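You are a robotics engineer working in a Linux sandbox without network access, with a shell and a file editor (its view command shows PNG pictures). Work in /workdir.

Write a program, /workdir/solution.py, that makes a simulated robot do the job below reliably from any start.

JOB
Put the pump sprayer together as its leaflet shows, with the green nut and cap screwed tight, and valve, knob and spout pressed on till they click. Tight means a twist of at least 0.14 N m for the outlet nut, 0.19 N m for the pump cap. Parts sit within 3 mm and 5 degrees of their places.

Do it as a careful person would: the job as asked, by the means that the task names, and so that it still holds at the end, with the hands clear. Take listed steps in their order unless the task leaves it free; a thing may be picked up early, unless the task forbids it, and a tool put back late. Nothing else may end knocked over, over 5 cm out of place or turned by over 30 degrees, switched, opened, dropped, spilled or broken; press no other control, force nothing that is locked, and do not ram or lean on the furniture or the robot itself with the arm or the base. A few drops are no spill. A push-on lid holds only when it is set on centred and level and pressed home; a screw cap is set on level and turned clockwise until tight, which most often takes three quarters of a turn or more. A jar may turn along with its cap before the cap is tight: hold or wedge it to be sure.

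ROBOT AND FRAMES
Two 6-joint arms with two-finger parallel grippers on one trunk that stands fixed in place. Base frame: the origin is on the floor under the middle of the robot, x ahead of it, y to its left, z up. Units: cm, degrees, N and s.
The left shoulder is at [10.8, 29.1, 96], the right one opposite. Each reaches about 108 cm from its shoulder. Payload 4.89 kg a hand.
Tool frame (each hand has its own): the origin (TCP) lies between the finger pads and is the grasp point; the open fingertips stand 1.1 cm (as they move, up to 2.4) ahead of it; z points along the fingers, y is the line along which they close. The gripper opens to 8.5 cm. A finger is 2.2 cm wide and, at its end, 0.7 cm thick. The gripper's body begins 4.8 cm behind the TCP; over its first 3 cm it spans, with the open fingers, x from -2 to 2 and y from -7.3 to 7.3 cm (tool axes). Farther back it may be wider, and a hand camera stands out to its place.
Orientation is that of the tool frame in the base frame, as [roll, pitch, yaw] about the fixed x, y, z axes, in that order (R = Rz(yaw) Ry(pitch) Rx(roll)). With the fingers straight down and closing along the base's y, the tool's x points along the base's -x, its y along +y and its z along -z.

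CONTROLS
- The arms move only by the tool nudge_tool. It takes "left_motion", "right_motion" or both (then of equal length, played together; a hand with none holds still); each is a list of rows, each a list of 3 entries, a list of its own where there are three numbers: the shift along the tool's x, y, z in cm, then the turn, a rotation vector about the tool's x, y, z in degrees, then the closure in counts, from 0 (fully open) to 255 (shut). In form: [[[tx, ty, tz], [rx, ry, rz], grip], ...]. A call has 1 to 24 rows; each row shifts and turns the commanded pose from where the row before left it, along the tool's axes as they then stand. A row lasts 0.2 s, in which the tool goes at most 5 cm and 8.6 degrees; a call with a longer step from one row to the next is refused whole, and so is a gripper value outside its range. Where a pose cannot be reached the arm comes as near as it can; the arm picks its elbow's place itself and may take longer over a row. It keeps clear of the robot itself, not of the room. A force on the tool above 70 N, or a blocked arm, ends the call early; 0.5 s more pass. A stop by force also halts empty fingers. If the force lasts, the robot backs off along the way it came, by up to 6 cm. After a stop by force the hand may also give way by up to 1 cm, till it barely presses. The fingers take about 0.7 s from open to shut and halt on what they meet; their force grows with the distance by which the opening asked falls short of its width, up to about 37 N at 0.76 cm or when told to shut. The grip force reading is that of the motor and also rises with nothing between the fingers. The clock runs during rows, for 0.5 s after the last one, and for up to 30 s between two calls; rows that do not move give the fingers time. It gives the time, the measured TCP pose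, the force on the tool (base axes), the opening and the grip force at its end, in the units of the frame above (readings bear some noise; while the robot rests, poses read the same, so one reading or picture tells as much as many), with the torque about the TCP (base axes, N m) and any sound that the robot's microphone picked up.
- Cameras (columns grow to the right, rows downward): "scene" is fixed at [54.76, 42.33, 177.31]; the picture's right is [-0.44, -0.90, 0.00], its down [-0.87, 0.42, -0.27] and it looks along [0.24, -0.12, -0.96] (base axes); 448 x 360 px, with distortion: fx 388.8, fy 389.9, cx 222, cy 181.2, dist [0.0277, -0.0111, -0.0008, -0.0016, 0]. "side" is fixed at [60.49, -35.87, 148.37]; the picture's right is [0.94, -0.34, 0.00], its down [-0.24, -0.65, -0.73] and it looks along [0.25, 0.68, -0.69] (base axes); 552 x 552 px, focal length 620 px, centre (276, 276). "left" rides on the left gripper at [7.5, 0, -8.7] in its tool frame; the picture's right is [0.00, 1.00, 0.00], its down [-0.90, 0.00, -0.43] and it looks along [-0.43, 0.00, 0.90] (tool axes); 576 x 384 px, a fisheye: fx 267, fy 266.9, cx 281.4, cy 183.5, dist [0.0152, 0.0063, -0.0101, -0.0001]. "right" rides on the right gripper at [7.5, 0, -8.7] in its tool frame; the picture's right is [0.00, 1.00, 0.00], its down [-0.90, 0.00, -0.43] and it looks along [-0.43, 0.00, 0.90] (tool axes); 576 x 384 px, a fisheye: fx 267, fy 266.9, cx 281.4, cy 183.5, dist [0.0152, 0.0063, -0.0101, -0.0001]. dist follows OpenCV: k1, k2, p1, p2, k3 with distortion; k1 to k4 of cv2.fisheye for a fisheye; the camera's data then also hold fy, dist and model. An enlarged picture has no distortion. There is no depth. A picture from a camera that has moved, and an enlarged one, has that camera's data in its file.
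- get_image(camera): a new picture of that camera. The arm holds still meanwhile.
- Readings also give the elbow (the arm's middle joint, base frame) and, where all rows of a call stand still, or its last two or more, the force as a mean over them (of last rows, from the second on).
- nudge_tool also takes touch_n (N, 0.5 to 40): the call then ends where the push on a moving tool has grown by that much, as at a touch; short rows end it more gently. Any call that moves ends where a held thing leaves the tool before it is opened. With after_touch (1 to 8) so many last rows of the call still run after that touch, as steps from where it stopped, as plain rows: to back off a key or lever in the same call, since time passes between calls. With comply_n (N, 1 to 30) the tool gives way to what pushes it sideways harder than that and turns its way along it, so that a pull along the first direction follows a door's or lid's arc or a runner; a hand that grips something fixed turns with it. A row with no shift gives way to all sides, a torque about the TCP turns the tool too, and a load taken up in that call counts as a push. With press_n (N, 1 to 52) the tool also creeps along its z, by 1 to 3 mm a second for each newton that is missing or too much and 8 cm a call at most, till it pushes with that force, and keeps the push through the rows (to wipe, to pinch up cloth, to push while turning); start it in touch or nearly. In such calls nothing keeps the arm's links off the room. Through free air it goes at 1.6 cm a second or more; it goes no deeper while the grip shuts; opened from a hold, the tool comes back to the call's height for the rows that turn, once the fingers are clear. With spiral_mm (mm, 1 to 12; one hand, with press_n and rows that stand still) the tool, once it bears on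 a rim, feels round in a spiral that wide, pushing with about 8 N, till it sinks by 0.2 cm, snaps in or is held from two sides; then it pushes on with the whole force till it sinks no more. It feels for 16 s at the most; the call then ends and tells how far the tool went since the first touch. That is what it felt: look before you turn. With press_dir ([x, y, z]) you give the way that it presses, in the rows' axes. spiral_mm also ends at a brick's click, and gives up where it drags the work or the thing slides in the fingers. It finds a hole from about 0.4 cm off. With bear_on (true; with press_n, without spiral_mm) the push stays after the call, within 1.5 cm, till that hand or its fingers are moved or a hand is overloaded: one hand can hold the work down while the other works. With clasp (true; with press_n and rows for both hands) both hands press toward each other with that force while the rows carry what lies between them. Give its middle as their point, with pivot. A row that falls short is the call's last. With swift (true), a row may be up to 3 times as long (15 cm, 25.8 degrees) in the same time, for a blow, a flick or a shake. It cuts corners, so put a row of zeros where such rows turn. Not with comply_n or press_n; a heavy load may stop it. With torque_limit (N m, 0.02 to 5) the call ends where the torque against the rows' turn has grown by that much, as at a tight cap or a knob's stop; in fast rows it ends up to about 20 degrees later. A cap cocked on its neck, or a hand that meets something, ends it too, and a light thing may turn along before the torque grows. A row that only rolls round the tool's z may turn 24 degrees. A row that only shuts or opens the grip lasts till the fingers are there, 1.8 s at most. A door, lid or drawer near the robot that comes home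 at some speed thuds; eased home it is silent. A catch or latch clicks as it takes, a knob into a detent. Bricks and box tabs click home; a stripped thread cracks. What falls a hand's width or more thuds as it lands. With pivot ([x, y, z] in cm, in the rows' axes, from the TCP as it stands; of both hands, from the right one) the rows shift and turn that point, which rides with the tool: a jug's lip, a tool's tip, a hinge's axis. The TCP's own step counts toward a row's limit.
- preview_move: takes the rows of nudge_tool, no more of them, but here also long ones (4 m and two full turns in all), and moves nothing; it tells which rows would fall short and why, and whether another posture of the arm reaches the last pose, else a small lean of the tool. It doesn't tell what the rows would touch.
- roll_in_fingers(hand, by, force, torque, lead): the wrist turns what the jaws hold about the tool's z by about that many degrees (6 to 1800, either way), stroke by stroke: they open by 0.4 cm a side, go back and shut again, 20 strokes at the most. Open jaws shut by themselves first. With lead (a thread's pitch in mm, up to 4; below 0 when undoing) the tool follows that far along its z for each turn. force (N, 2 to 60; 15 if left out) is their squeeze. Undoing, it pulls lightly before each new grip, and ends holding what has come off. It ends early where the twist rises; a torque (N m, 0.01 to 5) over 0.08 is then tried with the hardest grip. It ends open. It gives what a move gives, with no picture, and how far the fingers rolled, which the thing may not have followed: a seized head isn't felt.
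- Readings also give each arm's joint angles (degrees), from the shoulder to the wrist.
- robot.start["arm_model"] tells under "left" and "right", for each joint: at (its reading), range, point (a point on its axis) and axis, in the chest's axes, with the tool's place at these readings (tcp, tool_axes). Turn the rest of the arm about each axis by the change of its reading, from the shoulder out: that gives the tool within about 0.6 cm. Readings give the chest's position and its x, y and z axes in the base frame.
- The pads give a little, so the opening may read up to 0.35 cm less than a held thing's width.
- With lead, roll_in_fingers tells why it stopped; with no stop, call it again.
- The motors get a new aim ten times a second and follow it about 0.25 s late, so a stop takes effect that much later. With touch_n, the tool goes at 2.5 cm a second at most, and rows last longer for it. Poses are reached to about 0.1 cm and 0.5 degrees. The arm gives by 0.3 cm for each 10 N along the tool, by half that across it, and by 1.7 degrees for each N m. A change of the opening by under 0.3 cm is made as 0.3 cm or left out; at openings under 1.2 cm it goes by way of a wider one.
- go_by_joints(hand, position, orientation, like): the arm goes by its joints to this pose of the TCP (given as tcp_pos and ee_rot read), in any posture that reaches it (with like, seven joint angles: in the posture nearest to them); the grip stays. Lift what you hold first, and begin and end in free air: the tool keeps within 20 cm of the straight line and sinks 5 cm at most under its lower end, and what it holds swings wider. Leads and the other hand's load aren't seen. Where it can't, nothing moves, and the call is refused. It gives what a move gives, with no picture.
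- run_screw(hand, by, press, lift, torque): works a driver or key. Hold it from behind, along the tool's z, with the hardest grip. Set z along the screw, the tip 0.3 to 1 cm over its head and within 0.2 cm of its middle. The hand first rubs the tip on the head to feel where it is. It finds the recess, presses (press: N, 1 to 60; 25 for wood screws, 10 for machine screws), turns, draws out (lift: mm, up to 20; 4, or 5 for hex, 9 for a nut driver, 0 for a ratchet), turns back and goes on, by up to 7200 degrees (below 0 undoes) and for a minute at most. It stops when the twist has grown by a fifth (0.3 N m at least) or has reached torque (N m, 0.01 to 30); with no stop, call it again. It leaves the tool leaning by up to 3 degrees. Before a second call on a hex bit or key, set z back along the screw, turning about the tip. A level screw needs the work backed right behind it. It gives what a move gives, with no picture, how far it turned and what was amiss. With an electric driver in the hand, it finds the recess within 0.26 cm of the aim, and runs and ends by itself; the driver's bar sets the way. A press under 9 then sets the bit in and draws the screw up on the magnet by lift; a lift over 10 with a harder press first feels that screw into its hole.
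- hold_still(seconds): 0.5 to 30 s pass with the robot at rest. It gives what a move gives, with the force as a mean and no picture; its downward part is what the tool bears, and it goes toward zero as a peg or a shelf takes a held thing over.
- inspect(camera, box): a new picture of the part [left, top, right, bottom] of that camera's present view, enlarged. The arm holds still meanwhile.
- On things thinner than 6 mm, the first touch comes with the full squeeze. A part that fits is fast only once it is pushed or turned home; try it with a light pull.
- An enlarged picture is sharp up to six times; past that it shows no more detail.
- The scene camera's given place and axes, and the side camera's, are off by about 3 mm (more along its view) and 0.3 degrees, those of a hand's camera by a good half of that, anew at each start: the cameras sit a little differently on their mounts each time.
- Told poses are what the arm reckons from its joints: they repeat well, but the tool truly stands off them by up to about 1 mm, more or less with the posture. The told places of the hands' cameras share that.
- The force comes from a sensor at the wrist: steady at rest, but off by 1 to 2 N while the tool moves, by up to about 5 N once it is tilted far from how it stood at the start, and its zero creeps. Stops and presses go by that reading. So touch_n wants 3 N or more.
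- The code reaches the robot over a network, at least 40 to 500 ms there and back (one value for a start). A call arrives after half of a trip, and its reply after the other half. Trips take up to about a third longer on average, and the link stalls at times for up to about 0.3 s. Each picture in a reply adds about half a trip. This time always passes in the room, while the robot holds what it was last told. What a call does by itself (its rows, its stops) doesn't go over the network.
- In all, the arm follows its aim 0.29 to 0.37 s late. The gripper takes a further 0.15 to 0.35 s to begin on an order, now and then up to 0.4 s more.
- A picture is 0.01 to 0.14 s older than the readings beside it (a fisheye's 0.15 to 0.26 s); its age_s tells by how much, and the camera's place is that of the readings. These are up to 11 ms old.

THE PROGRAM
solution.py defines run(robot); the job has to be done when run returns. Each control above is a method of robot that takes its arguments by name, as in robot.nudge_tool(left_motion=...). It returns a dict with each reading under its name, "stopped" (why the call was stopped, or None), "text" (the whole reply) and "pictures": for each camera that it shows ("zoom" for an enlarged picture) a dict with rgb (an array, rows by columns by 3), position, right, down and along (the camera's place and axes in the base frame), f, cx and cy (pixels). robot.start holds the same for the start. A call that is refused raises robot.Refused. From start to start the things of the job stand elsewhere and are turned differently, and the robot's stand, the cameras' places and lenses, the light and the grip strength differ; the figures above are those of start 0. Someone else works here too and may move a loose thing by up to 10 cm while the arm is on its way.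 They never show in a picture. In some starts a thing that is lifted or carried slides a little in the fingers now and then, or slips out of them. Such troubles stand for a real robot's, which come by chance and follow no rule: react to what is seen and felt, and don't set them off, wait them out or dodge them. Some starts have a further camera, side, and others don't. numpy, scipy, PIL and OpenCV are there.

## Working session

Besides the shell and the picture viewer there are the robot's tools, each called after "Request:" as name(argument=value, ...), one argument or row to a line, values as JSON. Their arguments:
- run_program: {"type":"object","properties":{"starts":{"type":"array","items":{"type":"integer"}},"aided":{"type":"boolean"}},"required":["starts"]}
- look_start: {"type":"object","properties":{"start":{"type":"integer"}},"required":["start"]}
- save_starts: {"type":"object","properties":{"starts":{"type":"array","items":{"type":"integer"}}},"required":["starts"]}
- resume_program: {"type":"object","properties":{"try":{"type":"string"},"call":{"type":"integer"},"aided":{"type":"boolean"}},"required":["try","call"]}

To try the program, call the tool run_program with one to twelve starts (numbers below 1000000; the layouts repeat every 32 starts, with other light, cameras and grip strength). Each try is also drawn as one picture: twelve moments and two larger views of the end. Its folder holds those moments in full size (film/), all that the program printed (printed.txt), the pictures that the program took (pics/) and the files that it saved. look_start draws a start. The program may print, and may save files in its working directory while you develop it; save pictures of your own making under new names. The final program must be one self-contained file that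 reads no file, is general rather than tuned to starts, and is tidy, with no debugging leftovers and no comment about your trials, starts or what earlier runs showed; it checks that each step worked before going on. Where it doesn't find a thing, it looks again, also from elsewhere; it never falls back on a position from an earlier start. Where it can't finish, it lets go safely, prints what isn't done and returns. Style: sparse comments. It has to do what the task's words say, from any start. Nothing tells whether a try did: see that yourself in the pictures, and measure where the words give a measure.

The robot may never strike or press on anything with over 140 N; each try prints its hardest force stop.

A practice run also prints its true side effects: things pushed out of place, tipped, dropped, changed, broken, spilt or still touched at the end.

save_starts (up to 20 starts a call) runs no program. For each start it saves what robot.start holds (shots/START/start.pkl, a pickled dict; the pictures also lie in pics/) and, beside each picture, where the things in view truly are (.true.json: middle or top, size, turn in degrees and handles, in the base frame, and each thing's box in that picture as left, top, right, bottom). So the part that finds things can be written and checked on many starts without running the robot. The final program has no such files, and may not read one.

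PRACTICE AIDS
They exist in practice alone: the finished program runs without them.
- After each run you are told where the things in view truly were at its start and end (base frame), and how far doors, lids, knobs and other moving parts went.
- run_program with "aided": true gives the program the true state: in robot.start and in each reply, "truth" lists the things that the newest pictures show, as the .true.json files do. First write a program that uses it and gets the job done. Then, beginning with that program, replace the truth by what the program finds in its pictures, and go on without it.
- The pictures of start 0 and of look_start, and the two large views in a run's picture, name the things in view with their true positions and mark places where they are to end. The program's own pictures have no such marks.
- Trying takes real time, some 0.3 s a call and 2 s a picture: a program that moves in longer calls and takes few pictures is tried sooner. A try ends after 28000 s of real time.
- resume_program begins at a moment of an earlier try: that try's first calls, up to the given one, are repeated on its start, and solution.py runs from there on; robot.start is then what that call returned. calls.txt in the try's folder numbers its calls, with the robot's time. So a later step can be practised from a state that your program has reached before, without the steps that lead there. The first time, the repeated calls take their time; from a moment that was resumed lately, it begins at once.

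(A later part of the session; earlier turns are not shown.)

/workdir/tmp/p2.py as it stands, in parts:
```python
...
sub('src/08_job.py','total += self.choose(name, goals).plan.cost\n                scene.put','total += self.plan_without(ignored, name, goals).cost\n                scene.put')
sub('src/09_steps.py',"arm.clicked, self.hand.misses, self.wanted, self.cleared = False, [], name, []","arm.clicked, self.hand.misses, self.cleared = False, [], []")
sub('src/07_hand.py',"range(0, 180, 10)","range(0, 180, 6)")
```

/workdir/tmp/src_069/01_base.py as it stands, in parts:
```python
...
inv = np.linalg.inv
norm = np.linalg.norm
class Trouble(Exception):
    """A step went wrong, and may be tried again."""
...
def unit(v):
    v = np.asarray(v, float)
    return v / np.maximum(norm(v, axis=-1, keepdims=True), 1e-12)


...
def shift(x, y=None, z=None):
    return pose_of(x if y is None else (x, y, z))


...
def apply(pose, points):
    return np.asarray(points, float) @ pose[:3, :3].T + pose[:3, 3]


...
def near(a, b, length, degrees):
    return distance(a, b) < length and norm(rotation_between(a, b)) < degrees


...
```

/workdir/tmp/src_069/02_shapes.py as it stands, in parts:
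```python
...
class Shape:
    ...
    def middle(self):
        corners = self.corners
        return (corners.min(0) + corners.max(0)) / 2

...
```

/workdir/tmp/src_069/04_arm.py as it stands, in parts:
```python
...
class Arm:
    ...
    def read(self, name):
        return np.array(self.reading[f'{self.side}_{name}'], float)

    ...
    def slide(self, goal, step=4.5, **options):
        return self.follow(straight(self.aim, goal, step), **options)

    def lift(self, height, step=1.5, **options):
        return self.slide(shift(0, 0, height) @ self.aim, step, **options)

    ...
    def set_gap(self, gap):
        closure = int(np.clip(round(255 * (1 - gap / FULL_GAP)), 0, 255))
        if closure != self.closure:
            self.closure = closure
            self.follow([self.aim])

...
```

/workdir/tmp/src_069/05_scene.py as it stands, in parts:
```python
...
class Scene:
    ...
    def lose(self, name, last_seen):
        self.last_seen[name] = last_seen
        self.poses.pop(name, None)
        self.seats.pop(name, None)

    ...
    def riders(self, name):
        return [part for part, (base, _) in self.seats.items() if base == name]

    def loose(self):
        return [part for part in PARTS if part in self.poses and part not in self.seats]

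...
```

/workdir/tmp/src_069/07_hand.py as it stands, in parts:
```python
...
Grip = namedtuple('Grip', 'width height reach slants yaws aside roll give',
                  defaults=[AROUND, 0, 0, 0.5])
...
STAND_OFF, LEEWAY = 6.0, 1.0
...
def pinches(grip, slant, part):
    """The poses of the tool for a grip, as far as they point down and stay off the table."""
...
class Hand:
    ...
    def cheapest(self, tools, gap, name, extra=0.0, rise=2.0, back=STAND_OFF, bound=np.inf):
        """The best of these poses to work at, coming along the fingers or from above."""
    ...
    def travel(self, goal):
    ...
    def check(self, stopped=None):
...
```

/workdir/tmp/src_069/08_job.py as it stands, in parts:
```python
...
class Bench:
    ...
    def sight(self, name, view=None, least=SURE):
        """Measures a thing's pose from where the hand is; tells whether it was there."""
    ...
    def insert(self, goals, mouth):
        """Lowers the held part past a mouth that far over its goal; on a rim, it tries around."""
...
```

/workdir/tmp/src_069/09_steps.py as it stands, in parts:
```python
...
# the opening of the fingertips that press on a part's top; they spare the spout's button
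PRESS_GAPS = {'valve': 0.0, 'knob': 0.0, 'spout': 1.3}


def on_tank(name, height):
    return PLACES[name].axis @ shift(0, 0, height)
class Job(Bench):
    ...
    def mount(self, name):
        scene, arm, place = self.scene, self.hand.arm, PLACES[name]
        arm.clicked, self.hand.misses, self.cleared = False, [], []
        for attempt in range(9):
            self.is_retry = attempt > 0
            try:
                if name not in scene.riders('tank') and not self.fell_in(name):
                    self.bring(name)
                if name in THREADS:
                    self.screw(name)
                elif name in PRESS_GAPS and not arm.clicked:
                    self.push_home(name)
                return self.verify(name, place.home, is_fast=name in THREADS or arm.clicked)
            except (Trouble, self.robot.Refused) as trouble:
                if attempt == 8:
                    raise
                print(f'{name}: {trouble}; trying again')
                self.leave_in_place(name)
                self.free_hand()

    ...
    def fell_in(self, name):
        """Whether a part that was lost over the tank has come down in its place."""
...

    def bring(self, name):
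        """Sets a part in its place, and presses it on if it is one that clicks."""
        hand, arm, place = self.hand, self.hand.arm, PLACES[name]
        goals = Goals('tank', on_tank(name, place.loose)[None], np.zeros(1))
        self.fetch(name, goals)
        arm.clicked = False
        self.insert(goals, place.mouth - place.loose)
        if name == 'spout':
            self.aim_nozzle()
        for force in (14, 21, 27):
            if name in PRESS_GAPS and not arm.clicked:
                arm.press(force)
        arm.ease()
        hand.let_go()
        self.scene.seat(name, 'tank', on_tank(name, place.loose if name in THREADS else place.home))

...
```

View /workdir/tmp/m410.png

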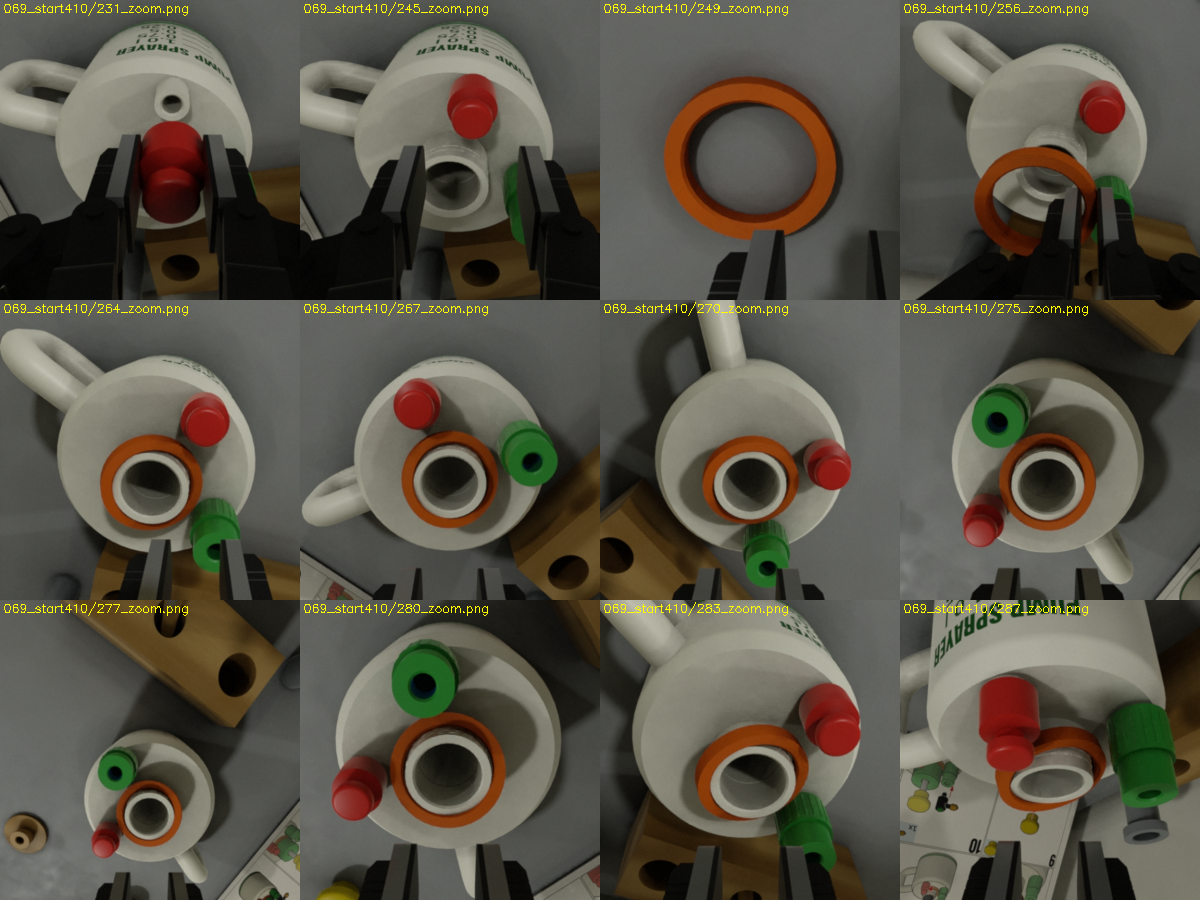

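```bash
cd /workdir && cat src/04_arm.py src/05_scene.py
```

```text
# ---------------------------------------------------------------- the arm

UPPER_ARM, FOREARM, WRIST_SIDE, WRIST_OUT, HAND_LENGTH = 42.5, 39.2, 13.4, 10.0, 24.2
FULL_GAP, GIVE = 8.5, 0.048
CAMERA = frame((7.5, 0, -8.7), (-0.43, 0, 0.903), Y)

Posture = namedtuple('Posture', 'elbow wrist centre out across bend roll')


def fingertip(gap):
    """How far the fingertips stand ahead of the TCP at that opening."""
    return np.sqrt(32.66 - (gap / 2 - 0.58) ** 2) - 3.33


def finger_shape(gap):
    shape, inner, tip = Shape(), gap / 2, fingertip(gap)
    for side in (HOME, turn(Z, 180)):
        shape.box(None, (-1.1, 1.1), (inner, inner + 0.7), (tip - 3.8, tip), side)
        shape.box(None, (-0.8, 0.8), (inner + 0.7, inner + 1.4), (tip - 4.2, tip - 0.6), side)
    return shape


def palm_shape(gap):
    shape, inner, tip = Shape(), gap / 2, fingertip(gap)
    for side in (HOME, turn(Z, 180)):
        shape.box(None, (-1.5, 1.5), (inner, inner + 3.2), (tip - 5.7, tip - 4.0), side)
        shape.box(None, (-2, 2), (inner, 6.1 + 0.15 * gap), (-9.5, tip - 5.7), side)
    shape.box(None, (-2, 2), (-4.2, 4.2), (-10.5, -4.8)).rod(3.8, -14, -8.4)
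    return shape.box(None, (-5.4, -2.9), (-1.8, 1.8), (-12.2, -8.4))


@functools.lru_cache(None)
def hand_points(gap):
    """Points on the fingers, and on the rest of the hand with its camera."""
    camera = Shape().box(None, (6.4, 10), (-2.2, 2.2), (-11.7, -8.4))
    return finger_shape(gap).skin(0.75), palm_shape(gap).add(camera).skin(2.0)


class Arm:
    """One arm: where its links lie for a pose of the tool, and its moves."""

    def __init__(self, robot, side):
        self.robot, self.side = robot, side
        self.reading, self.clicked = robot.start, False
        shoulder = robot.start['arm_model'][side]['point'][0]
        self.base = np.add(shoulder, robot.start['chest position'])
        self.offset = -WRIST_SIDE if side == 'left' else WRIST_SIDE
        self.aim = self.pose
        self.first_heading = heading(self.aim[:3, 3] - self.base)
        self.closure = round(255 * max(0, 1 - self.gap / FULL_GAP))

    def note(self, reading):
        self.reading = reading
        self.clicked |= 'snap' in str(reading.get('heard'))

    def read(self, name):
        return np.array(self.reading[f'{self.side}_{name}'], float)

    @property
    def pose(self):
        rotation = Rotation.from_euler('xyz', self.read('ee_rot'), degrees=True)
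        return pose_of(self.read('tcp_pos'), rotation.as_matrix())

    @property
    def gap(self):
        return float(self.read('finger_gap'))

    def posture(self, poses):
        poses = np.reshape(poses, (-1, 4, 4))
        x, y, z, position = poses[:, :3].transpose(2, 0, 1)
        centre = position - HAND_LENGTH * z
        away = centre - self.base
        pan = np.arctan2(away[:, 1], away[:, 0])
        pan -= np.arcsin(np.clip(self.offset / norm(away[:, :2], axis=1), -1, 1))
        ahead = np.stack([np.cos(pan), np.sin(pan), 0 * pan], 1)
        across = np.cross(Z, ahead)
        out = unit(np.cross(z, across))
        wrist = centre - WRIST_OUT * out - self.offset * across
        far, high = ((wrist - self.base) * ahead).sum(1), wrist[:, 2] - self.base[2]
        cosine = (far ** 2 + high ** 2 - UPPER_ARM ** 2 - FOREARM ** 2) / (2 * UPPER_ARM * FOREARM)
        bend = np.arccos(np.clip(cosine, -1, 1))
        lift = np.arctan2(far, high) - np.arctan2(FOREARM * np.sin(bend),
                                                  UPPER_ARM + FOREARM * np.cos(bend))
        elbow = self.base + UPPER_ARM * (np.sin(lift)[:, None] * ahead + np.cos(lift)[:, None] * Z)
        roll = np.arctan2((y * out).sum(1), -(x * out).sum(1))
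        return Posture(elbow, wrist, centre, out, across, np.degrees(bend), np.degrees(roll))

    def strain(self, poses):
        """A cost for each pose that grows toward the joints' limits, and is infinite past them."""
        poses = np.reshape(poses, (-1, 4, 4))
        posture = self.posture(poses)
        sideways = np.abs(angle(poses[:, :3, 2], posture.across) - 90)
        cost = (2 * ramp(posture.bend, 40, 10) ** 2 + ramp(posture.bend, 125, 150)
                + ramp(np.abs(posture.roll), 60, 165) ** 2 + ramp(sideways, 45, 65))
        within = ((posture.bend > 10) & (posture.bend < 150) & (np.abs(posture.roll) < 166)
                  & (sideways < 65) & (norm((posture.centre - self.base)[:, :2], axis=1) > 22))
        return np.where(within, cost, np.inf)

    def balls(self, poses):
        """Centres and radii of balls that hold the links, for each pose."""
        poses = np.reshape(poses, (-1, 4, 4))
        posture = self.posture(poses)
        beside = self.offset * posture.across
        chains = ((poses[:, :3, 3] - 16 * poses[:, :3, 2], posture.centre, 3, 5.0),
                  (posture.centre, posture.wrist + beside, 3, 6.0),
                  (posture.wrist + beside, posture.wrist, 3, 6.8),
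                  (posture.wrist, posture.elbow, 8, 5.5),
                  (posture.elbow, posture.elbow + beside, 3, 8.0))
        centres = [np.linspace(a, b, count, axis=1) for a, b, count, _ in chains]
        return np.hstack(centres), np.concatenate([[r] * count for *_, count, r in chains])

    def hand_shape(self, pose):
        return Shape().add(finger_shape(self.gap), pose).add(palm_shape(self.gap), pose)

    def shape(self, pose):
        shape = self.hand_shape(pose)
        centres, radii = self.balls(pose)
        for centre, radius in zip(centres[0], 0.75 * radii):
            shape.rod(radius, -radius, radius, shift(centre))
        return shape

    def rolled(self, pose, roll):
        """The pose turned about the tool's z till the last joint stands at that angle."""
        return pose @ turn(Z, roll - self.posture(pose).roll[0])

    def drawn_in(self, pose, height, back):
        """The pose at that height, and nearer to the shoulder as far as there is room."""
        inward = (self.base - pose[:3, 3]) * [1, 1, 0]
        inward = unit(inward) * np.clip(norm(inward) - 45, 0, back)
        return shift(inward + (height - pose[2, 3]) * Z) @ pose

    def glide(self, a, b):
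        """Poses from a to b on a straight way that keeps the last joint within its range."""
        first, last = self.posture([a, b]).roll
        axis, lean = np.cross(a[:3, 2], b[:3, 2]) + 1e-9, angle(a[:3, 2], b[:3, 2])
        least = int(max(distance(a, b) / 4.5, abs(last - first) / 8, lean / 8)) + 1
        for count in range(least, 2 * least + 8):
            poses = [self.rolled(shift((b - a)[:3, 3] * s) @ turn(axis, lean * s, a[:3, 3]) @ a,
                                 first + (last - first) * s) for s in np.arange(count + 1) / count]
            if max(norm(rotation_between(*pair)) for pair in zip(poses, poses[1:])) < 8.3:
                break
        return through(poses)

    def follow(self, poses, **options):
        """Moves through the poses, a row for each; tells why it stopped early, if it did."""
        for first in range(0, len(poses), 24):
            aims = [self.aim, *poses[first:first + 24]]
            rows = [[apply(inv(a), b[:3, 3]).tolist(), rotation_between(a, b).tolist(),
                     self.closure] for a, b in zip(aims, aims[1:])]
            self.note(self.robot.nudge_tool(**{f'{self.side}_motion': rows}, **options))
            self.aim = aims[-1]
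            if self.reading['stopped']:
                self.aim = self.pose
                return self.reading['stopped']
            if 'press_n' in options:
                self.aim = self.pose @ shift(0, 0, GIVE * abs(self.read('force')[2]))
                return None
        self.track()
        return None

    def track(self):
        """Corrects the reckoned aim by what the motors' rounding doesn't explain."""
        pose = self.pose
        error = np.r_[(pose - self.aim)[:3, 3], self.aim[:3, :3] @ rotation_between(self.aim, pose)]
        rounding = np.repeat([0.06, 0.35], 3)
        excess = twist(error - np.clip(error, -rounding, rounding))
        self.aim = pose_of(self.aim[:3, 3] + excess[:3, 3], excess[:3, :3] @ self.aim[:3, :3])

    def slide(self, goal, step=4.5, **options):
        return self.follow(straight(self.aim, goal, step), **options)

    def lift(self, height, step=1.5, **options):
        return self.slide(shift(0, 0, height) @ self.aim, step, **options)

    def press(self, force):
        self.follow([self.aim] * 6, press_n=force)

    def ease(self):
        self.slide(self.pose)

    def wind(self, degrees, force, **options):
        """Turns the tool clockwise under a push; gives how far it went and why it stopped."""
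        roll = self.posture(self.pose).roll[0]
        stopped = self.slide(self.aim @ turn(Z, degrees), press_n=force, **options)
        return self.posture(self.pose).roll[0] - roll, stopped

    def set_gap(self, gap):
        closure = int(np.clip(round(255 * (1 - gap / FULL_GAP)), 0, 255))
        if closure != self.closure:
            self.closure = closure
            self.follow([self.aim])

    def settle(self):
        self.note(self.robot.hold_still(seconds=0.5))

    def tuck(self, swing=0):
        """A pose up near the shoulder, out of the scene camera's way."""
        spot = self.base + 29 * level(self.first_heading + np.sign(self.offset) * swing) + 16 * Z
        return self.rolled(frame(spot, -Z, X), 0)

    def peer(self, point):
        """The tucked pose with the hand swung up toward a point."""
        centre = self.tuck()[:3, 3] + HAND_LENGTH * Z
        return self.rolled(frame(centre, point - centre, X) @ shift(0, 0, HAND_LENGTH), 0)


# ---------------------------------------------------------------- where things are

PARTS = ('tube', 'nut', 'valve', 'ring', 'barrel', 'plunger', 'cap', 'knob', 'spout')
# the slants of its axis at which a part can lie on the table
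LYING = {'tube': [87.5], 'nut': [90, 98], 'valve': [90, 103.5], 'barrel': [86.7], 'plunger': [92.5],
         'cap': [90], 'knob': [68, 90], 'spout': [90]}
UPSIDE_DOWN = ('nut', 'valve', 'barrel', 'cap', 'knob')
HOLES = {'tube': TUBE_HOLE @ shift(0, 0, 1.2), 'plunger': PLUNGER_HOLE @ shift(0, 0, 1.2)}
HOLDERS = {'tube': ('block', HOLES['tube']), 'plunger': ('block', HOLES['plunger']),
           'spout': ('rest', shift(0, 0, 1.0))}
BLOB_CUES = {'tube': 'blue', 'nut': 'green', 'valve': 'red', 'ring': 'orange', 'cap': 'green',
             'knob': 'yellow', 'spout': 'brass', 'block': 'wood', 'rest': 'wood'}
FLAT = (2, 2, 0.01, 0.01, 0.01, 10)
# scores of a fit: good enough from several sides, good enough in one view, and too good to doubt
FAIR, SURE, CLEAR = 0.46, 0.52, 0.66


def resting(name, pose):
    """The pose shifted so that the part rests on the table with its middle over the origin."""
    middle = apply(pose, SHAPES[name].middle)
    return shift(-middle[0], -middle[1], TABLE_Z - SHAPES[name].lowest(pose)) @ pose


def on_side(name, slants, step):
    return [turn(Z, yaw) @ turn(Y, slant) @ turn(Z, roll) for yaw in range(0, 360, step)
            for slant in slants for roll in ((82, -82) if name == 'spout' else (0,))]


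@functools.lru_cache(None)
def stances(name, step, has_fallen):
    """The ways in which a thing is laid out on the table, or else may have fallen on it."""
    lies = name in ('nut', 'valve', 'spout')
    poses = on_side(name, LYING[name], step) if name in LYING and lies != has_fallen else []
    if has_fallen:
        poses += [turn(X, 180)] * (name in UPSIDE_DOWN)
    elif name not in ('tube', 'spout'):
        poses += [turn(Z, yaw) for yaw in range(0, 360, step if name in ('tank', 'block') else 360)]
    return [resting(name, pose) for pose in poses]


def settled(name, pose):
    """The pose that a part takes when it is let go just over the table."""
    def tilt(stance):
        roll = angle(stance[:3, 0], pose[:3, 0]) if name == 'spout' else 0
        return angle(stance[:3, 2], pose[:3, 2]) + roll

    stance = min(stances(name, 1, False) + stances(name, 1, True), key=tilt)
    return shift(apply(pose, SHAPES[name].middle) * [1, 1, 0]) @ stance


@functools.lru_cache(None)
def tumbles(name):
    """Poses of a part that touches the table and is turned every way."""
    poses = []
    for slant in range(0, 91 if name == 'ring' else 181, 15):
        count = round(23 * np.sin(np.radians(slant))) + 1
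        poses += [turn(Z, 360 * i / count) @ turn(Y, slant) @ turn(Z, roll) for i in range(count)
                  for roll in range(0, 360, 24 if name == 'spout' else 360)]
    return [resting(name, pose) for pose in poses]


class Scene:
    """The last known pose of each thing. A part that has a seat on a thing goes with it."""

    def __init__(self):
        self.poses, self.seats, self.last_seen = {}, {}, {}

    def put(self, name, pose):
        self.poses[name] = pose
        self.poses.update({part: pose @ self.seats[part][1] for part in self.riders(name)})

    def correct(self, name, pose):
        """Takes a finer pose of a thing; a small error in it is one that all things share."""
        error = pose[:3, 3] - self.poses[name][:3, 3]
        if norm(error) < 1.3:
            self.poses = {thing: shift(error) @ old for thing, old in self.poses.items()}
        self.put(name, pose)

    def seat(self, name, base, seat):
        self.seats[name] = base, seat
        self.poses[name] = self.poses[base] @ seat

    def lose(self, name, last_seen):
        self.last_seen[name] = last_seen
        self.poses.pop(name, None)
        self.seats.pop(name, None)

    def whereabouts(self, name):
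        """The point of the table over which a thing was last seen, or else the table's middle."""
        point = self.middle(name) if name in self.poses else self.last_seen.get(name)
        return (self.middle('table') if point is None else point) * [1, 1, 0] + TABLE_Z * Z

    def discover(self, name, pose):
        """Takes note of a thing on the table; the block comes with the parts that stand in it."""
        is_new = name not in self.poses
        self.seats.pop(name, None)
        self.put(name, pose)
        for part in HOLES if is_new and name == 'block' else ():
            self.seat(part, name, HOLES[part])

    def base(self, name):
        return self.seats[name][0] if name in self.seats else None

    def riders(self, name):
        return [part for part, (base, _) in self.seats.items() if base == name]

    def loose(self):
        return [part for part in PARTS if part in self.poses and part not in self.seats]

    def is_on_tank(self, name):
        return SHAPES[name].lowest(self.poses[name]) > TABLE_Z + 8.5

    def is_covered(self, name):
        """Whether another part lies on top of this one."""
        skin, middle = apply(self.poses[name], SHAPES[name].skin(0.5)), self.middle(name)
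        higher = [part for part in self.loose() if self.middle(part)[2] > middle[2]]
        cover = self.shape(skip=set(self.poses) - set(higher))
        return cover.crossed(middle + 99 * Z, skin, -0.2).any()

    def whole(self, name):
        """The shape of a thing with the parts on it."""
        shape = Shape().add(SHAPES[name])
        for part in self.riders(name):
            shape.add(SHAPES[part], self.seats[part][1])
        return shape

    def screen(self, view, name):
        """Tells a view what may hide a thing; a loose part can't borrow other things' edges."""
        view.things = self.shape(skip=('table', name, *self.riders(name)))
        view.margin = 0.25 if name in PARTS and name not in self.seats else -0.03

    def highest(self, names=None, skip=()):
        names = names or set(self.poses) - {'table', 'leaflet', *skip}
        return max(apply(self.poses[name], SHAPES[name].corners)[:, 2].max() for name in names)

    def middle(self, name):
        return apply(self.poses[name], SHAPES[name].middle)

    def gap(self, name, points):
        return SHAPES[name].gap(apply(inv(self.poses[name]), points))

    def shape(self, skip=()):
        shape = Shape()
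        for name, pose in self.poses.items():
            if name not in skip:
                shape.add(SHAPES[name], pose)
        return shape

    def clearance(self, points, radii=0.0, skip=()):
        """The distance from each ball to the nearest thing, up to 4 cm."""
        flat = points.reshape(-1, 3)
        radii = np.broadcast_to(radii, points.shape[:-1]).ravel()
        best = np.full(len(flat), 4.0)
        for name in self.poses:
            if name not in skip:
                offset = flat - self.middle(name)
                reach = 999 if name == 'table' else 1.3 * SHAPES[name].extent + 4 + radii
                close = np.flatnonzero(np.einsum('ij,ij->i', offset, offset) < reach ** 2)
                best[close] = np.minimum(best[close], self.gap(name, flat[close]) - radii[close])
        return best.reshape(points.shape[:-1])

    def table_points(self, step, border=0.0):
        xs, ys = (np.linspace(border - h, h - border, round(2 * (h - border) / step) + 1)
                  for h in TABLE_HALF)
        return apply(self.poses['table'], [(x, y, 0) for x in xs for y in ys])

    def inside(self, points):
        """How far each point lies within the table's edge."""
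        return (TABLE_HALF - np.abs(apply(inv(self.poses['table']), points)[..., :2])).min(-1)

    def balance(self, view):
        """Takes the colour cast out of a view, by the well-lit part of the grey table; gives it."""
        points = self.table_points(1.5, 2)
        colours = view.sample(view.project(points[view.shows(points)])[None])[0]
        colour = np.median(colours[colours.mean(1) > np.percentile(colours.mean(1), 40)], 0)
        white = colour / colour.mean()
        view.rgb, view.cache = view.rgb / white, {}
        return white

    def find_table(self, view):
        """Finds the leaflet, which faces the robot, and the table at whose back it stands."""
        def fit(name, pose, yaws, spread):
            guesses = [pose @ turn(Z, yaw) for yaw in yaws]
            return locate([view], SHAPES[name], guesses, spread, FLAT)

        ahead = view.on_plane(view.size / 2, TABLE_Z)[:2]
        spots = ahead + list(itertools.product(range(-60, 61, 20), repeat=2))
        leads = [fit('leaflet', standing(*spot, heading(spot)), range(-60, 61, 4), 11)
                 for spot in spots if norm(spot) > 2 * TABLE_HALF[0]]
        least = 1.05
        for lead in sorted(leads, key=lambda lead: -lead.score)[:6]:
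            leaflet = best_of([lead, fit('leaflet', lead.pose, range(-3, 4), 2)])
            view.things = Shape().add(SHAPES['leaflet'], leaflet.pose)
            table = fit('table', leaflet.pose @ shift(-10, 0, 0), range(-14, 15), 17)
            view.things = Shape()
            if table.score + 1.2 * leaflet.score > least:
                least = table.score + 1.2 * leaflet.score
                self.poses.update(table=table.pose, leaflet=leaflet.pose)
        return 'table' in self.poses

    def blobs(self, view, name, least):
        """Points with a thing's colour, each with the height of what bears it."""
        own = BLOB_CUES[name]
        mask = np.uint8(cue_map(own, cv2.GaussianBlur(view.rgb, (0, 0), 1.2))[..., 0] > 0.4)
        for cue, points in view.things.hulls:
            if cue in COLOURS and abs(COLOURS[cue][0] - COLOURS[own][0]) < 8:
                pixels = np.clip(view.project(points), -4000, 4000).astype(np.int32)
                cv2.fillConvexPoly(mask, cv2.convexHull(pixels), 0)
        mask = cv2.morphologyEx(mask, cv2.MORPH_OPEN, np.ones((3, 3)))
        _, _, stats, centres = cv2.connectedComponentsWithStats(mask)
        over, spots = 5 if name == 'block' else 1.3, []
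        for i in 1 + np.argsort(-stats[1:, cv2.CC_STAT_AREA])[:60]:
            for top in (0, 7.5, 10.4, 14) if name in PARTS else (0,):
                point = view.on_plane(centres[i], TABLE_Z + top + over)[None]
                borne = self.inside(point) > -2
                if top:
                    borne = view.things.gap(point - 1.2 * over * Z) < 0.5
                before = point + 2.5 * (top > 10) * unit(view.eye - point)
                hidden = (view.things.crossed(view.eye, before, -0.4)
                          | view.robot.crossed(view.eye, point))
                area = stats[i, cv2.CC_STAT_AREA] / view.scale(point[0]) ** 2
                if borne & ~hidden and area > least:
                    spots.append((point[0], top))
        return spots[:14]

    def spacing(self, name, pose):
        """How far a thing at that pose is from all others; below zero within them."""
        skin = apply(pose, SHAPES[name].skin(0.15 * SHAPES[name].extent))
        return self.clearance(skin, skip=('table', name, *self.riders(name))).min()

    def judge(self, name, fit, doubt, must_lean=False):
        """Lowers the score of a fit by the doubt, and further where a thing could hardly be so."""
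        if not fit.score or self.inside(apply(fit.pose, SHAPES[name].middle)) < 0:
            return NO_FIT
        spacing = self.spacing(name, fit.pose)
        sunk = TABLE_Z - SHAPES[name].lowest(fit.pose)
        doubt += ramp(max(-spacing, sunk), 0.3, 1.6) ** 2 + 0.15 * (must_lean and spacing > 0.6)
        doubt += 0.08 * (name not in BLOB_CUES and angle(fit.pose[:3, 2], Z) > 5)
        return Fit(fit.pose, max(fit.score - doubt, 0))

    def search(self, view, name, any_way=False):
        """The best fit of a thing anywhere on the table; a part may also have fallen or lean."""
        self.screen(view, name)
        shape, patch = self.whole(name), SHAPES[name].coloured(BLOB_CUES.get(name))
        anchor = (patch.min(0) + patch.max(0)) / 2
        size = norm(patch - anchor, axis=1).max()
        if name in BLOB_CUES:
            spots = self.blobs(view, name, min(0.7, 0.3 * size ** 2))
            spread = 0.7 + (1.3 if name == 'tube' else 0.65) * size
        else:
            spots = [(point + 2 * Z, 0) for point in self.table_points(2 * size, size)]
            spread = 1.25 * size

        def at(poses, point, top):
            anchors = [apply(pose, anchor) for pose in poses]
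            return [shift(view.on_plane(view.project(point), own[2] + top) - own) @ pose
                    for pose, own in zip(poses, anchors)]

        best, leads = NO_FIT, []
        for has_fallen in {False, any_way}:
            poses = stances(name, 15, has_fallen)
            rough = [(locate([view], shape, at(poses, *spot), spread, FLAT), spot)
                     for spot in spots if poses]
            leads += rough
            for fit, (_, top) in sorted(rough, key=lambda item: -item[0].score)[:3]:
                if fit.score > 0.3:
                    guesses = at(stances(name, 5, has_fallen), apply(fit.pose, anchor), top)
                    fit = locate([view], shape, guesses, 0.6 * size, FLAT)
                    best = best_of([best, self.judge(name, fit, 0.03 * has_fallen)])
        if not any_way or name not in PARTS:
            return best
        for _, spot in sorted(leads, key=lambda item: -item[0].score)[:2]:
            if best.score < SURE or best.score < CLEAR and self.spacing(name, best.pose) < 0.8:
                fit = locate_freely([view], shape, at(tumbles(name), *spot), spread)
                best = best_of([best, self.judge(name, fit, 0.04, must_lean=True)])
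        return best

    def examine(self, views, name, point):
        """The best fit of a part near a point in views from several sides, however it lies."""
        shape = SHAPES[name]
        spread, step = 1.5 + 0.5 * shape.extent, 3 if shape.extent > 5 else 6
        for view in views:
            self.screen(view, name)
        poses = stances(name, step, False) + stances(name, step, True)
        guesses = shift(point * [1, 1, 0]) @ poses
        best = self.judge(name, locate(views, shape, guesses, spread, (1, 1, 0.05, 0.5, 0.5, 7)), 0)
        if best.score < CLEAR or self.spacing(name, best.pose) < 0.8:
            guesses = [shift(point - apply(pose, shape.middle)) @ pose for pose in tumbles(name)]
            fit = locate_freely(views, shape, guesses, spread)
            best = best_of([best, self.judge(name, fit, 0.02)])
        return right_way_round(views, name, best)
```

```bash
cd /workdir && for d in runs/0[3-6]*; do f=$d/printed.txt; l=$d/log.txt; n=$(cat $l 2>/dev/null | grep -c "PRINT.*left the fingers"); [ -f $l ] || n=$(grep -c "left the fingers" $f); if [ "$n" != 0 ]; then echo $d $( (cat $l 2>/dev/null | grep PRINT || cat $f) | grep -o "the [a-z]* left the fingers" | awk '{print $2}' | tr '\n' ' ') $(grep -c "Not mounted" $f); fi; done; ls -d runs/0[3-6]* | wc -l
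```

```text
runs/030_start4 ring 1
runs/035_start1 tube 1
runs/035_start11 nut ring spout 1
runs/035_start5 valve 0
runs/035_start9 barrel 1
runs/036_start33 ring 1
runs/036_start34 tube valve valve ring cap knob 0
runs/036_start35 ring 1
runs/036_start36 valve ring barrel barrel knob 1
runs/036_start38 tube valve plunger cap 0
runs/036_start39 tube nut 1
runs/036_start40 ring barrel plunger 1
runs/036_start42 barrel valve ring knob 1
runs/040_start36 valve valve valve ring knob 1
runs/040_start38 tube 1
runs/040_start39 tube 1
runs/040_start40 tube ring barrel plunger spout 0
runs/040_start42 barrel valve valve 1
runs/040_start44 valve ring plunger cap 0
runs/043_start65 nut ring 1
runs/043_start66 valve ring 1
runs/043_start67 nut ring plunger 1
runs/043_start70 tube valve ring 1
runs/043_start71 tube nut barrel knob 1
runs/043_start73 tube ring cap 0
runs/043_start77 tube cap nut 1
runs/043_start79 tube ring cap 0
runs/046_start65 ring 0
runs/049_start29 tube ring spout 0
runs/049_start30 ring 0
runs/050_start108 tube valve spout cap knob 0
runs/050_start111 tube 1
runs/050_start112 nut barrel plunger plunger spout 0
runs/050_start117 tube barrel plunger 1
runs/050_start122 valve ring knob spout 0
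runs/050_start125 tube nut plunger knob 0
runs/050_start96 plunger barrel 1
runs/055_start224 spout 0
runs/055_start243 tube 0
runs/056_start129 valve cap knob spout 0
runs/056_start131 ring barrel plunger 0
runs/056_start134 tube plunger knob spout 0
runs/056_start135 tube valve plunger cap 1
runs/056_start137 tube valve ring cap knob spout 0
runs/056_start141 nut ring ring plunger 0
runs/056_start146 tube barrel knob 1
runs/056_start148 barrel cap 1
runs/060_start323 nut ring 0
runs/060_start326 tube spout 0
runs/062_start331 ring 1
runs/063_start331 ring ring ring ring ring ring ring ring ring 1
runs/065_start331 ring ring 1
runs/069_start410 ring 1
141
```

```bash
cd /workdir && ls dev; grep -l "ring" dev/*.py; grep -n "found\|TROUBLE the ring left" runs/0[3-6]*/log.txt | grep -A1 "ring left" | cut -c1-170 | grep -v "^--" | head -60
```

```text
after.py
dbg.py
drop.py
e0.py
e1.py
ev.sh
gather.py
hooks.py
lib.py
lint.py
mc.py
mc2.py
meas.py
one.py
pano.py
seg.py
state.py
sum.py
tr.sh
util.py
x0.py
dev/meas.py
runs/030_start4/log.txt:136:#217 t366 TROUBLE the ring left the fingers < run mount bring insert hover travel check
runs/030_start4/log.txt:152:#262 t422 PRINT Not mounted: ring, barrel, plunger, cap, knob, spout. The reason: the ring is not to be found.
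runs/035_start11/log.txt:140:#244 t395 TROUBLE the ring left the fingers < mount bring insert hover travel travel check
runs/035_start11/log.txt:145:#249 t400 found [59.13 32.95 72.4 ] [-0. -0.  1.] truth@249 [59.1, 32.8, 72.4] tilt 180 yaw 24.0 cpu 0.2
runs/036_start33/log.txt:119:#203 t376 TROUBLE the ring left the fingers < mount bring insert hover travel travel check
runs/036_start33/log.txt:135:#248 t445 PRINT Not mounted: ring, barrel, plunger, cap, knob, spout. The reason: the ring is not to be found.
runs/036_start34/log.txt:174:#286 t480 TROUBLE the ring left the fingers < mount bring insert hover travel travel check
runs/036_start34/log.txt:179:#291 t485 found [77.74 15.29 72.4 ] [-0. -0.  1.] truth@291 [77.7, 15.2, 72.4] tilt 0 yaw -94.0 cpu 0.1
runs/036_start35/log.txt:124:#234 t334 TROUBLE the ring left the fingers < mount bring insert hover travel travel check
runs/036_start35/log.txt:140:#279 t390 PRINT Not mounted: ring, barrel, plunger, cap, knob, spout. The reason: the ring is not to be found.
runs/036_start36/log.txt:135:#234 t387 TROUBLE the ring left the fingers < mount bring insert hover travel travel check
runs/036_start36/log.txt:140:#239 t392 found [ 45.74 -35.61  72.4 ] [-0. -0.  1.] truth@239 [45.7, -35.7, 72.4] tilt 0 yaw 6.0 cpu 0.2
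runs/036_start40/log.txt:110:#198 t307 TROUBLE the ring left the fingers < mount bring insert hover travel travel check
runs/036_start40/log.txt:115:#203 t312 found [81.34  9.   72.4 ] [ 0. -0.  1.] truth@203 [81.4, 8.9, 72.4] tilt 0 yaw -10.0 cpu 0.1
runs/036_start42/log.txt:194:#298 t586 TROUBLE the ring left the fingers < mount bring insert hover travel travel check
runs/036_start42/log.txt:199:#303 t593 found [89.61 25.73 72.4 ] [-0.  0.  1.] truth@303 [89.7, 25.8, 72.4] tilt 180 yaw 158.0 cpu 0.2
runs/040_start36/log.txt:184:#339 t607 TROUBLE the ring left the fingers < mount bring insert hover travel travel check
runs/040_start36/log.txt:192:#353 t628 found [ 53.9  -38.27  72.78] [-0.12 -0.04  0.99] truth@353 [53.8, -38.3, 72.8] tilt 8 yaw 43.0 cpu 4.5
runs/040_start40/log.txt:134:#234 t371 TROUBLE the ring left the fingers < mount bring insert hover travel travel check
runs/040_start40/log.txt:142:#249 t394 found [80.93 10.92 72.34] [ 0. -0.  1.] truth@249 [81.0, 10.9, 72.4] tilt 0 yaw -14.0 cpu 0.9
runs/040_start44/log.txt:152:#269 t505 TROUBLE the ring left the fingers < mount bring insert hover travel travel check
runs/040_start44/log.txt:160:#283 t525 found [80.45  7.81 72.39] [0. 0. 1.] truth@283 [80.4, 7.8, 72.4] tilt 0 yaw -60.0 cpu 0.8
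runs/043_start65/log.txt:129:#239 t372 TROUBLE the ring left the fingers < mount bring insert hover travel travel check
runs/043_start65/log.txt:155:#296 t446 PRINT Not mounted: ring, barrel, plunger, cap, knob, spout. The reason: the ring is not to be found.
runs/043_start66/log.txt:145:#270 t448 TROUBLE the ring left the fingers < mount bring insert hover travel travel check
runs/043_start66/log.txt:246:#482 t883 found [111.01  62.28  73.8 ] [-0.06 -1.    0.06] truth@482 [75.2, 40.7, 81.9] tilt 2 yaw 133.0 cpu 127.6
runs/043_start67/log.txt:137:#249 t429 TROUBLE the ring left the fingers < mount bring insert hover travel travel check
runs/043_start67/log.txt:154:#276 t476 found [64.75 37.74 72.42] [-0.  0.  1.] truth@276 [64.7, 37.7, 72.4] tilt 0 yaw 16.0 cpu 4.9
runs/043_start70/log.txt:187:#334 t548 TROUBLE the ring left the fingers < mount bring insert hover travel travel check
runs/043_start70/log.txt:213:#391 t623 PRINT Not mounted: ring, barrel, plunger, cap, knob, spout. The reason: the ring is not to be found.
runs/043_start73/log.txt:132:#240 t379 TROUBLE the ring left the fingers < mount bring insert hover travel travel check
runs/043_start73/log.txt:152:#279 t448 found [83.98 17.89 72.4 ] [0. 0. 1.] truth@279 [84.1, 17.8, 72.4] tilt 0 yaw 42.0 cpu 10.0
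runs/043_start79/log.txt:161:#255 t462 TROUBLE the ring left the fingers < mount bring insert hover travel travel check
runs/043_start79/log.txt:169:#270 t484 found [73.42 22.65 72.39] [ 0. -0.  1.] truth@270 [73.4, 22.7, 72.4] tilt 0 yaw -153.0 cpu 5.4
runs/046_start65/log.txt:45:#311 t495 TROUBLE the ring left the fingers < mount mount bring insert hover travel check
runs/046_start65/log.txt:63:#351 t550 found [83.7  15.94 74.32] [ 0.13 -0.72  0.68] truth@351 [83.8, 15.9, 74.3] tilt 47 yaw -77.0 cpu 6.7
runs/049_start29/log.txt:146:#244 t397 TROUBLE the ring left the fingers < run mount bring insert hover travel check
runs/049_start29/log.txt:153:#259 t418 found [66.39 17.39 72.4 ] [-0.  0.  1.]  cpu 3.8
runs/049_start30/log.txt:133:#219 t406 TROUBLE the ring left the fingers < run mount bring insert hover travel check
runs/049_start30/log.txt:140:#233 t428 found [80.9   3.61 72.42] [-0. -0.  1.]  cpu 0.7
runs/050_start122/log.txt:150:#252 t427 TROUBLE the ring left the fingers < mount bring insert hover travel travel check
runs/050_start122/log.txt:157:#266 t449 found [ 57.31 -41.31  72.76] [-0.02 -0.13  0.99] truth@266 [57.2, -41.3, 72.8] tilt 8 yaw -74.0 cpu 6.1
runs/056_start131/log.txt:121:#210 t324 TROUBLE the ring left the fingers < mount bring insert hover travel travel check
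runs/056_start131/log.txt:128:#224 t344 found [69.3  49.01 72.36] [-0. -0.  1.] truth@224 [69.3, 49.0, 72.4] tilt 0 yaw 166.0 cpu 1.0
runs/056_start137/log.txt:156:#263 t444 TROUBLE the ring left the fingers < mount bring insert hover travel travel check
runs/056_start137/log.txt:172:#289 t484 found [78.47 36.81 84.53] [-0.17  0.52  0.84] truth@289 [78.5, 36.8, 84.6] tilt 33 yaw -9.0 cpu 6.2
runs/056_start141/log.txt:145:#253 t420 TROUBLE the ring left the fingers < mount bring insert hover travel travel check
runs/056_start141/log.txt:152:#267 t439 found [69.9  12.12 72.43] [-0.  0.  1.] truth@267 [69.9, 12.2, 72.4] tilt 0 yaw -177.0 cpu 2.2
runs/056_start141/log.txt:161:#284 t469 TROUBLE the ring left the fingers < mount bring insert hover travel travel check
runs/056_start141/log.txt:168:#299 t493 found [77.47 19.99 72.38] [-0.  0.  1.] truth@299 [77.4, 20.1, 72.4] tilt 0 yaw 60.0 cpu 2.4
runs/062_start331/log.txt:119:#197 t316 TROUBLE the ring left the fingers < run mount bring insert hover travel check
runs/062_start331/log.txt:135:#223 t352 found [71.38 38.29 82.8 ] [0. 0. 1.]  cpu 5.4
runs/063_start331/log.txt:25:#236 t385 TROUBLE the ring left the fingers < mount bring fetch pick_up take check
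runs/063_start331/log.txt:41:#262 t422 found [71.22 38.36 82.78] [0.   0.01 1.  ] truth@262 [71.3, 38.3, 82.8] tilt 0 yaw 25.0 cpu 5.1
runs/063_start331/log.txt:49:#278 t458 TROUBLE the ring left the fingers < mount bring fetch pick_up take check
runs/063_start331/log.txt:65:#304 t495 found [71.11 38.36 82.77] [0.01 0.01 1.  ] truth@304 [71.1, 38.3, 82.8] tilt 0 yaw 25.0 cpu 5.1
runs/063_start331/log.txt:73:#320 t530 TROUBLE the ring left the fingers < mount bring fetch pick_up take check
runs/063_start331/log.txt:89:#346 t567 found [71.37 38.33 82.79] [0. 0. 1.] truth@346 [71.4, 38.3, 82.8] tilt 0 yaw 25.0 cpu 4.8
runs/063_start331/log.txt:97:#362 t603 TROUBLE the ring left the fingers < mount bring fetch pick_up take check
runs/063_start331/log.txt:113:#388 t640 found [71.27 38.26 82.77] [0. 0. 1.] truth@388 [71.3, 38.2, 82.8] tilt 0 yaw 28.0 cpu 4.7
```

```bash
cd /workdir && cat tmp/ed.py && python3 - <<'E'
import sys; sys.path.insert(0,'tmp')
from ed import *
p='src/09_steps.py'; s=open(p).read()
s=s.replace("""PRESS_GAPS = {'valve': 0.0, 'knob': 0.0, 'spout': 1.3}
""","""PRESS_GAPS = {'valve': 0.0, 'knob': 0.0, 'spout': 1.3}
# the fingers on either side of the tank's neck, just over the ring's place
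ASTRIDE = Grip(4.6, 11.5, 0, (0,))
""")
s=s.replace("""                if name not in scene.riders('tank') and not self.fell_in(name):
                    self.bring(name)
""","""                if name == 'ring' and self.hangs_on_neck():
                    self.ease_down()
                elif name not in scene.riders('tank') and not self.fell_in(name):
                    self.bring(name)
""")
s=s.replace("""    def bring(self, name):
""","""    def hangs_on_neck(self):
        scene = self.scene
        neck = apply(scene.poses['tank'], (0, 0, 12))
        return 'ring' in scene.loose() and norm(scene.middle('ring') - neck) < 1.1

    def ease_down(self):
        \"\"\"Pushes a ring that hangs askew on the neck down, a fingertip on its high side.\"\"\"
        hand, arm, scene = self.hand, self.hand.arm, self.scene
        tank, slope = scene.poses['tank'], unit(scene.poses['ring'][:3, 2] * [1, 1, 0])
        tools = pinches(ASTRIDE, 0, tank)
        tool = hand.cheapest(tools, ASTRIDE.width, 'ring', 3 * np.abs(tools[:, :3, 0] @ slope)).tool
        scene.lose('ring', tank[:3, 3])
        if tool is None:
            raise Trouble('there is no room for the fingers at the ring')
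        arm.set_gap(ASTRIDE.width)
        hand.travel(shift(0, 0, STAND_OFF) @ tool)
        if not self.sight('tank') or not near(scene.poses['tank'], tank, 0.8, 8):
            raise Trouble('the tank is not where it was')
        tool = scene.poses['tank'] @ inv(tank) @ tool
        hand.check(arm.slide(shift(0, 0, 3) @ tool))
        arm.slide(tool, 0.45, touch_n=8)
        hand.check(arm.lift(STAND_OFF))

    def bring(self, name):
""")
open(p,'w').write(s)
E
./build.sh dev/hooks.py dev/e0.py
```

```text
def sub(f,a,b,n=1):
    f='/workdir/'+f; s=open(f).read(); assert s.count(a)>=1,(f,a); open(f,'w').write(s.replace(a,b) if n==0 else s.replace(a,b,n))
def between(f,a,b,new):
    f='/workdir/'+f; s=open(f).read(); i=s.index(a); j=s.index(b,i+1) if b else len(s); open(f,'w').write(s[:i]+new+s[j:])
2529 solution.py
```

Request:
run_program(
  starts=[410],
  aided=true,
)

```text
start 410: the program ran to its end; ended at 934 s after 504 calls; force stops 0; side effects: none; picture: runs/070_start410/film.png
truly, at the start (base frame, cm): sprayer tank middle [75.9, -38.3, 78.5], turned -78.0 degrees; suction tube middle [76.7, -16.6, 79.1], turned -139.0 degrees; sealing ring middle [46.9, -45.6, 72.4], turned -74.0 degrees; pump barrel middle [93.7, -27.8, 76.9], turned 67.0 degrees; pump plunger middle [80.9, -21.5, 80.0], turned -139.0 degrees; outlet nut middle [55.1, -50.6, 73.4], turned 66.0 degrees; safety valve middle [67.8, -19.3, 73.2], turned 163.0 degrees; pump cap middle [63.0, -66.8, 73.5], turned -52.0 degrees; pump knob middle [67.4, -52.5, 73.5], turned -169.0 degrees; spray spout middle [50.2, -59.3, 72.9], turned -154.0 degrees; parts block middle [80.8, -21.3, 75.7], turned -139.0 degrees; spout rest middle [57.6, -37.4, 73.2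], turned -135.0 degrees
truly, at the end (base frame, cm): sprayer tank middle [76.0, -38.3, 78.5], turned -95.0 degrees; suction tube middle [76.7, -30.7, 79.1], turned -157.0 degrees; sealing ring middle [76.2, -35.2, 82.8], turned -49.0 degrees; pump barrel middle [76.3, -35.2, 80.9], turned 68.0 degrees; pump plunger middle [76.4, -35.2, 83.7], turned -165.0 degrees; outlet nut middle [76.7, -30.7, 84.7], turned 34.0 degrees; safety valve middle [71.7, -34.9, 84.4], turned 57.0 degrees; pump cap middle [76.3, -35.3, 84.8], turned -27.0 degrees; pump knob middle [76.3, -35.3, 90.6], turned -149.0 degrees; spray spout middle [35.7, -63.0, 73.9], turned -45.0 degrees
#500 Not mounted: spout. The reason: the spout is not to be found.
real cpu 266
```

```bash
cd /workdir && grep -n "done valve" -A32 runs/070_start410/log.txt | cut -c1-190 | head -60; echo ...; grep -n "done knob" -A45 runs/070_start410/log.txt | cut -c1-190
```

```text
121:#216 t352 done valve cpu 3 truth@216 [70.9, -36.1, 84.4] tilt 0 yaw 72.0 truth@216 [76.0, -38.2, 78.5] tilt 0 yaw -80.0
122-#216 t352 saved valve
123-#216 t352 PRINT The valve is in place.
124-#216 t352 plan ring 2.92 mount  tilt 0 roll -32 cpu 0.1
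125-#220 t358   fit v0220_37_ring 0.83 d [ 0.05 -0.09 -0.  ] r [-0. -0.  0.]
126-#220 t358 take ring [ 46.9  -45.47  72.4 ] tilt 0 truth@220 [46.9, -45.6, 72.4] tilt 0 yaw -74.0
127-#224 t364 took ring 0.84 0.9 44.2 [-0.1 -0.1 -0.5]
128-#224 t364 carry ring 12 z 77 93 91 
129-#227 t369   fit v0227_38_ring 0.81 d [ 0.   -0.07  0.01] r [ 0.2 -0.7  0.4]
130-#227 t369   fit v0227_39_tank 0.79 d [ 0.02 -0.02  0.  ] r [ 0.  -0.   0.3]
131-#231 t374 load -0.0
132-#231 t374 lower from [ 0.02  0.01 13.39] truth@231 [75.5, -35.3, 85.8] tilt 1 yaw -35.0
133-   #232 t375 nudge_tool: row 3 (right hand): touch  
134-#232 t375 lowered to [ 0.06  0.02 12.67] [-0.1 -0.1  1.2]
135-#237 t380   fit v0237_40_tank 0.82 d [-0.  0. -0.] r [ 0. -0. -0.]
136-#237 t380   VERIFY v0237_41_ring 0.75 d [-0.11  0.04 -0.07] r [ 0.  -0.   0.6]
137-#237 t380 done ring cpu 1 truth@237 [75.4, -35.2, 82.8] tilt 0 yaw -34.0 truth@237 [76.0, -38.2, 78.5] tilt 0 yaw -80.0
138-#237 t380 saved ring
139-#237 t380 PRINT The ring is in place.
140-#237 t380 plan barrel 1.31 mount  tilt 5 roll -40 cpu 0.6
141-#241 t386   fit v0241_42_barrel 0.76 d [-0.07  0.    0.01] r [ 0.2 -0.2 -0. ]
142-#241 t386 take barrel [ 93.73 -27.68  76.96] tilt 0 truth@241 [93.7, -27.8, 76.9] tilt 0 yaw 67.0
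143-#245 t392 took barrel 4.03 4.08 43.4 [-0.2  0.  -0.9]
144-#245 t392 carry barrel 10 z 85 99 99 
145-#248 t396   fit v0248_43_barrel 0.83 d [ 0.07  0.02 -0.01] r [-0.1  0.   0. ]
146-#248 t396   fit v0248_44_tank 0.77 d [0.02 0.02 0.  ] r [ 0. -0.  0.]
147-#254 t403 load -0.0
148-#254 t403 lower from [-0.01  0.   13.44] truth@254 [75.5, -35.2, 90.4] tilt 1 yaw 83.0
149-#255 t408 lowered to [0.03 0.03 4.34] [-0.3 -0.3  0. ]
150-#260 t412   fit v0260_45_tank 0.70 d [-0.02  0.01  0.  ] r [ 0. -0. -0.]
151-#260 t412   VERIFY v0260_46_barrel 0.92 d [ 0.01 -0.01  0.05] r [ 0.5  0.4 -0.2]
152-#260 t412 done barrel cpu 2 truth@260 [75.6, -35.3, 80.9] tilt 0 yaw 83.0 truth@260 [76.0, -38.2, 78.5] tilt 0 yaw -80.0
153-#260 t412 saved barrel
...
253:#436 t675 done knob cpu 2 truth@436 [76.3, -35.3, 90.6] tilt 0 yaw -149.0 truth@436 [76.0, -38.3, 78.5] tilt 0 yaw -95.0
254-#436 t675 saved knob
255-#436 t675 PRINT The knob is in place.
256-#436 t675 plan spout 7.19 up  tilt 46 roll 30 cpu 6.4
257-#440 t688   fit v0440_72_spout 0.82 d [ 0.13 -0.16 -0.03] r [ 0.  -0.1 -0.1]
258-#440 t688 take spout [ 50.32 -59.31  72.83] tilt 90 truth@440 [50.2, -59.3, 72.9] tilt 90 yaw -154.0
259-#444 t694 took spout 2.08 2.08 44.1 [ 2.3  1.2 -0.7]
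260-#444 t694 carry spout 22 z 78 83 79 
261-   #445 t697 nudge_tool: row 10 (right hand): the held thing left the tool  
262-#446 t698 TROUBLE the spout left the fingers < mount bring fetch set_down insert hover travel check
263-#446 t698 PRINT spout: the spout left the fingers; trying again
264-#446 t698 free_hand None
265-#449 t702 PRINT FIND spout
266-#451 t703   SEARCH 10.7s v0451_73_spout 0.08 d [0. 0. 0.] r [0. 0. 0.]
267-#454 t717   SEARCH 0.0s v0454_74_spout none
268-#464 t720   SEARCH 16.2s v0464_75_spout none
269-#467 t742   SEARCH 13.7s v0467_76_spout 0.14 d [0. 0. 0.] r [0. 0. 0.]
270-#470 t760   SEARCH 0.0s v0470_77_spout none
271-#473 t764   SEARCH 25.1s v0473_78_spout 0.15 d [0. 0. 0.] r [0. 0. 0.]
272-#476 t792   SEARCH 0.0s v0476_79_spout none
273-#479 t796   SEARCH 0.0s v0479_80_spout none
274-#482 t801   SEARCH 13.7s v0482_81_spout none
275-#485 t819   SEARCH 0.0s v0485_82_spout none
276-#488 t823   SEARCH 33.7s v0488_83_spout 0.28 d [0. 0. 0.] r [0. 0. 0.]
277-#491 t857   SEARCH 24.0s v0491_84_spout 0.41 d [0. 0. 0.] r [0. 0. 0.]
278-#500 t896   EXAMINE 57s v0500_85_spout none
279-#500 t896 PRINT Not mounted: spout. The reason: the spout is not to be found.
280-#500 t896 free_hand None
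```

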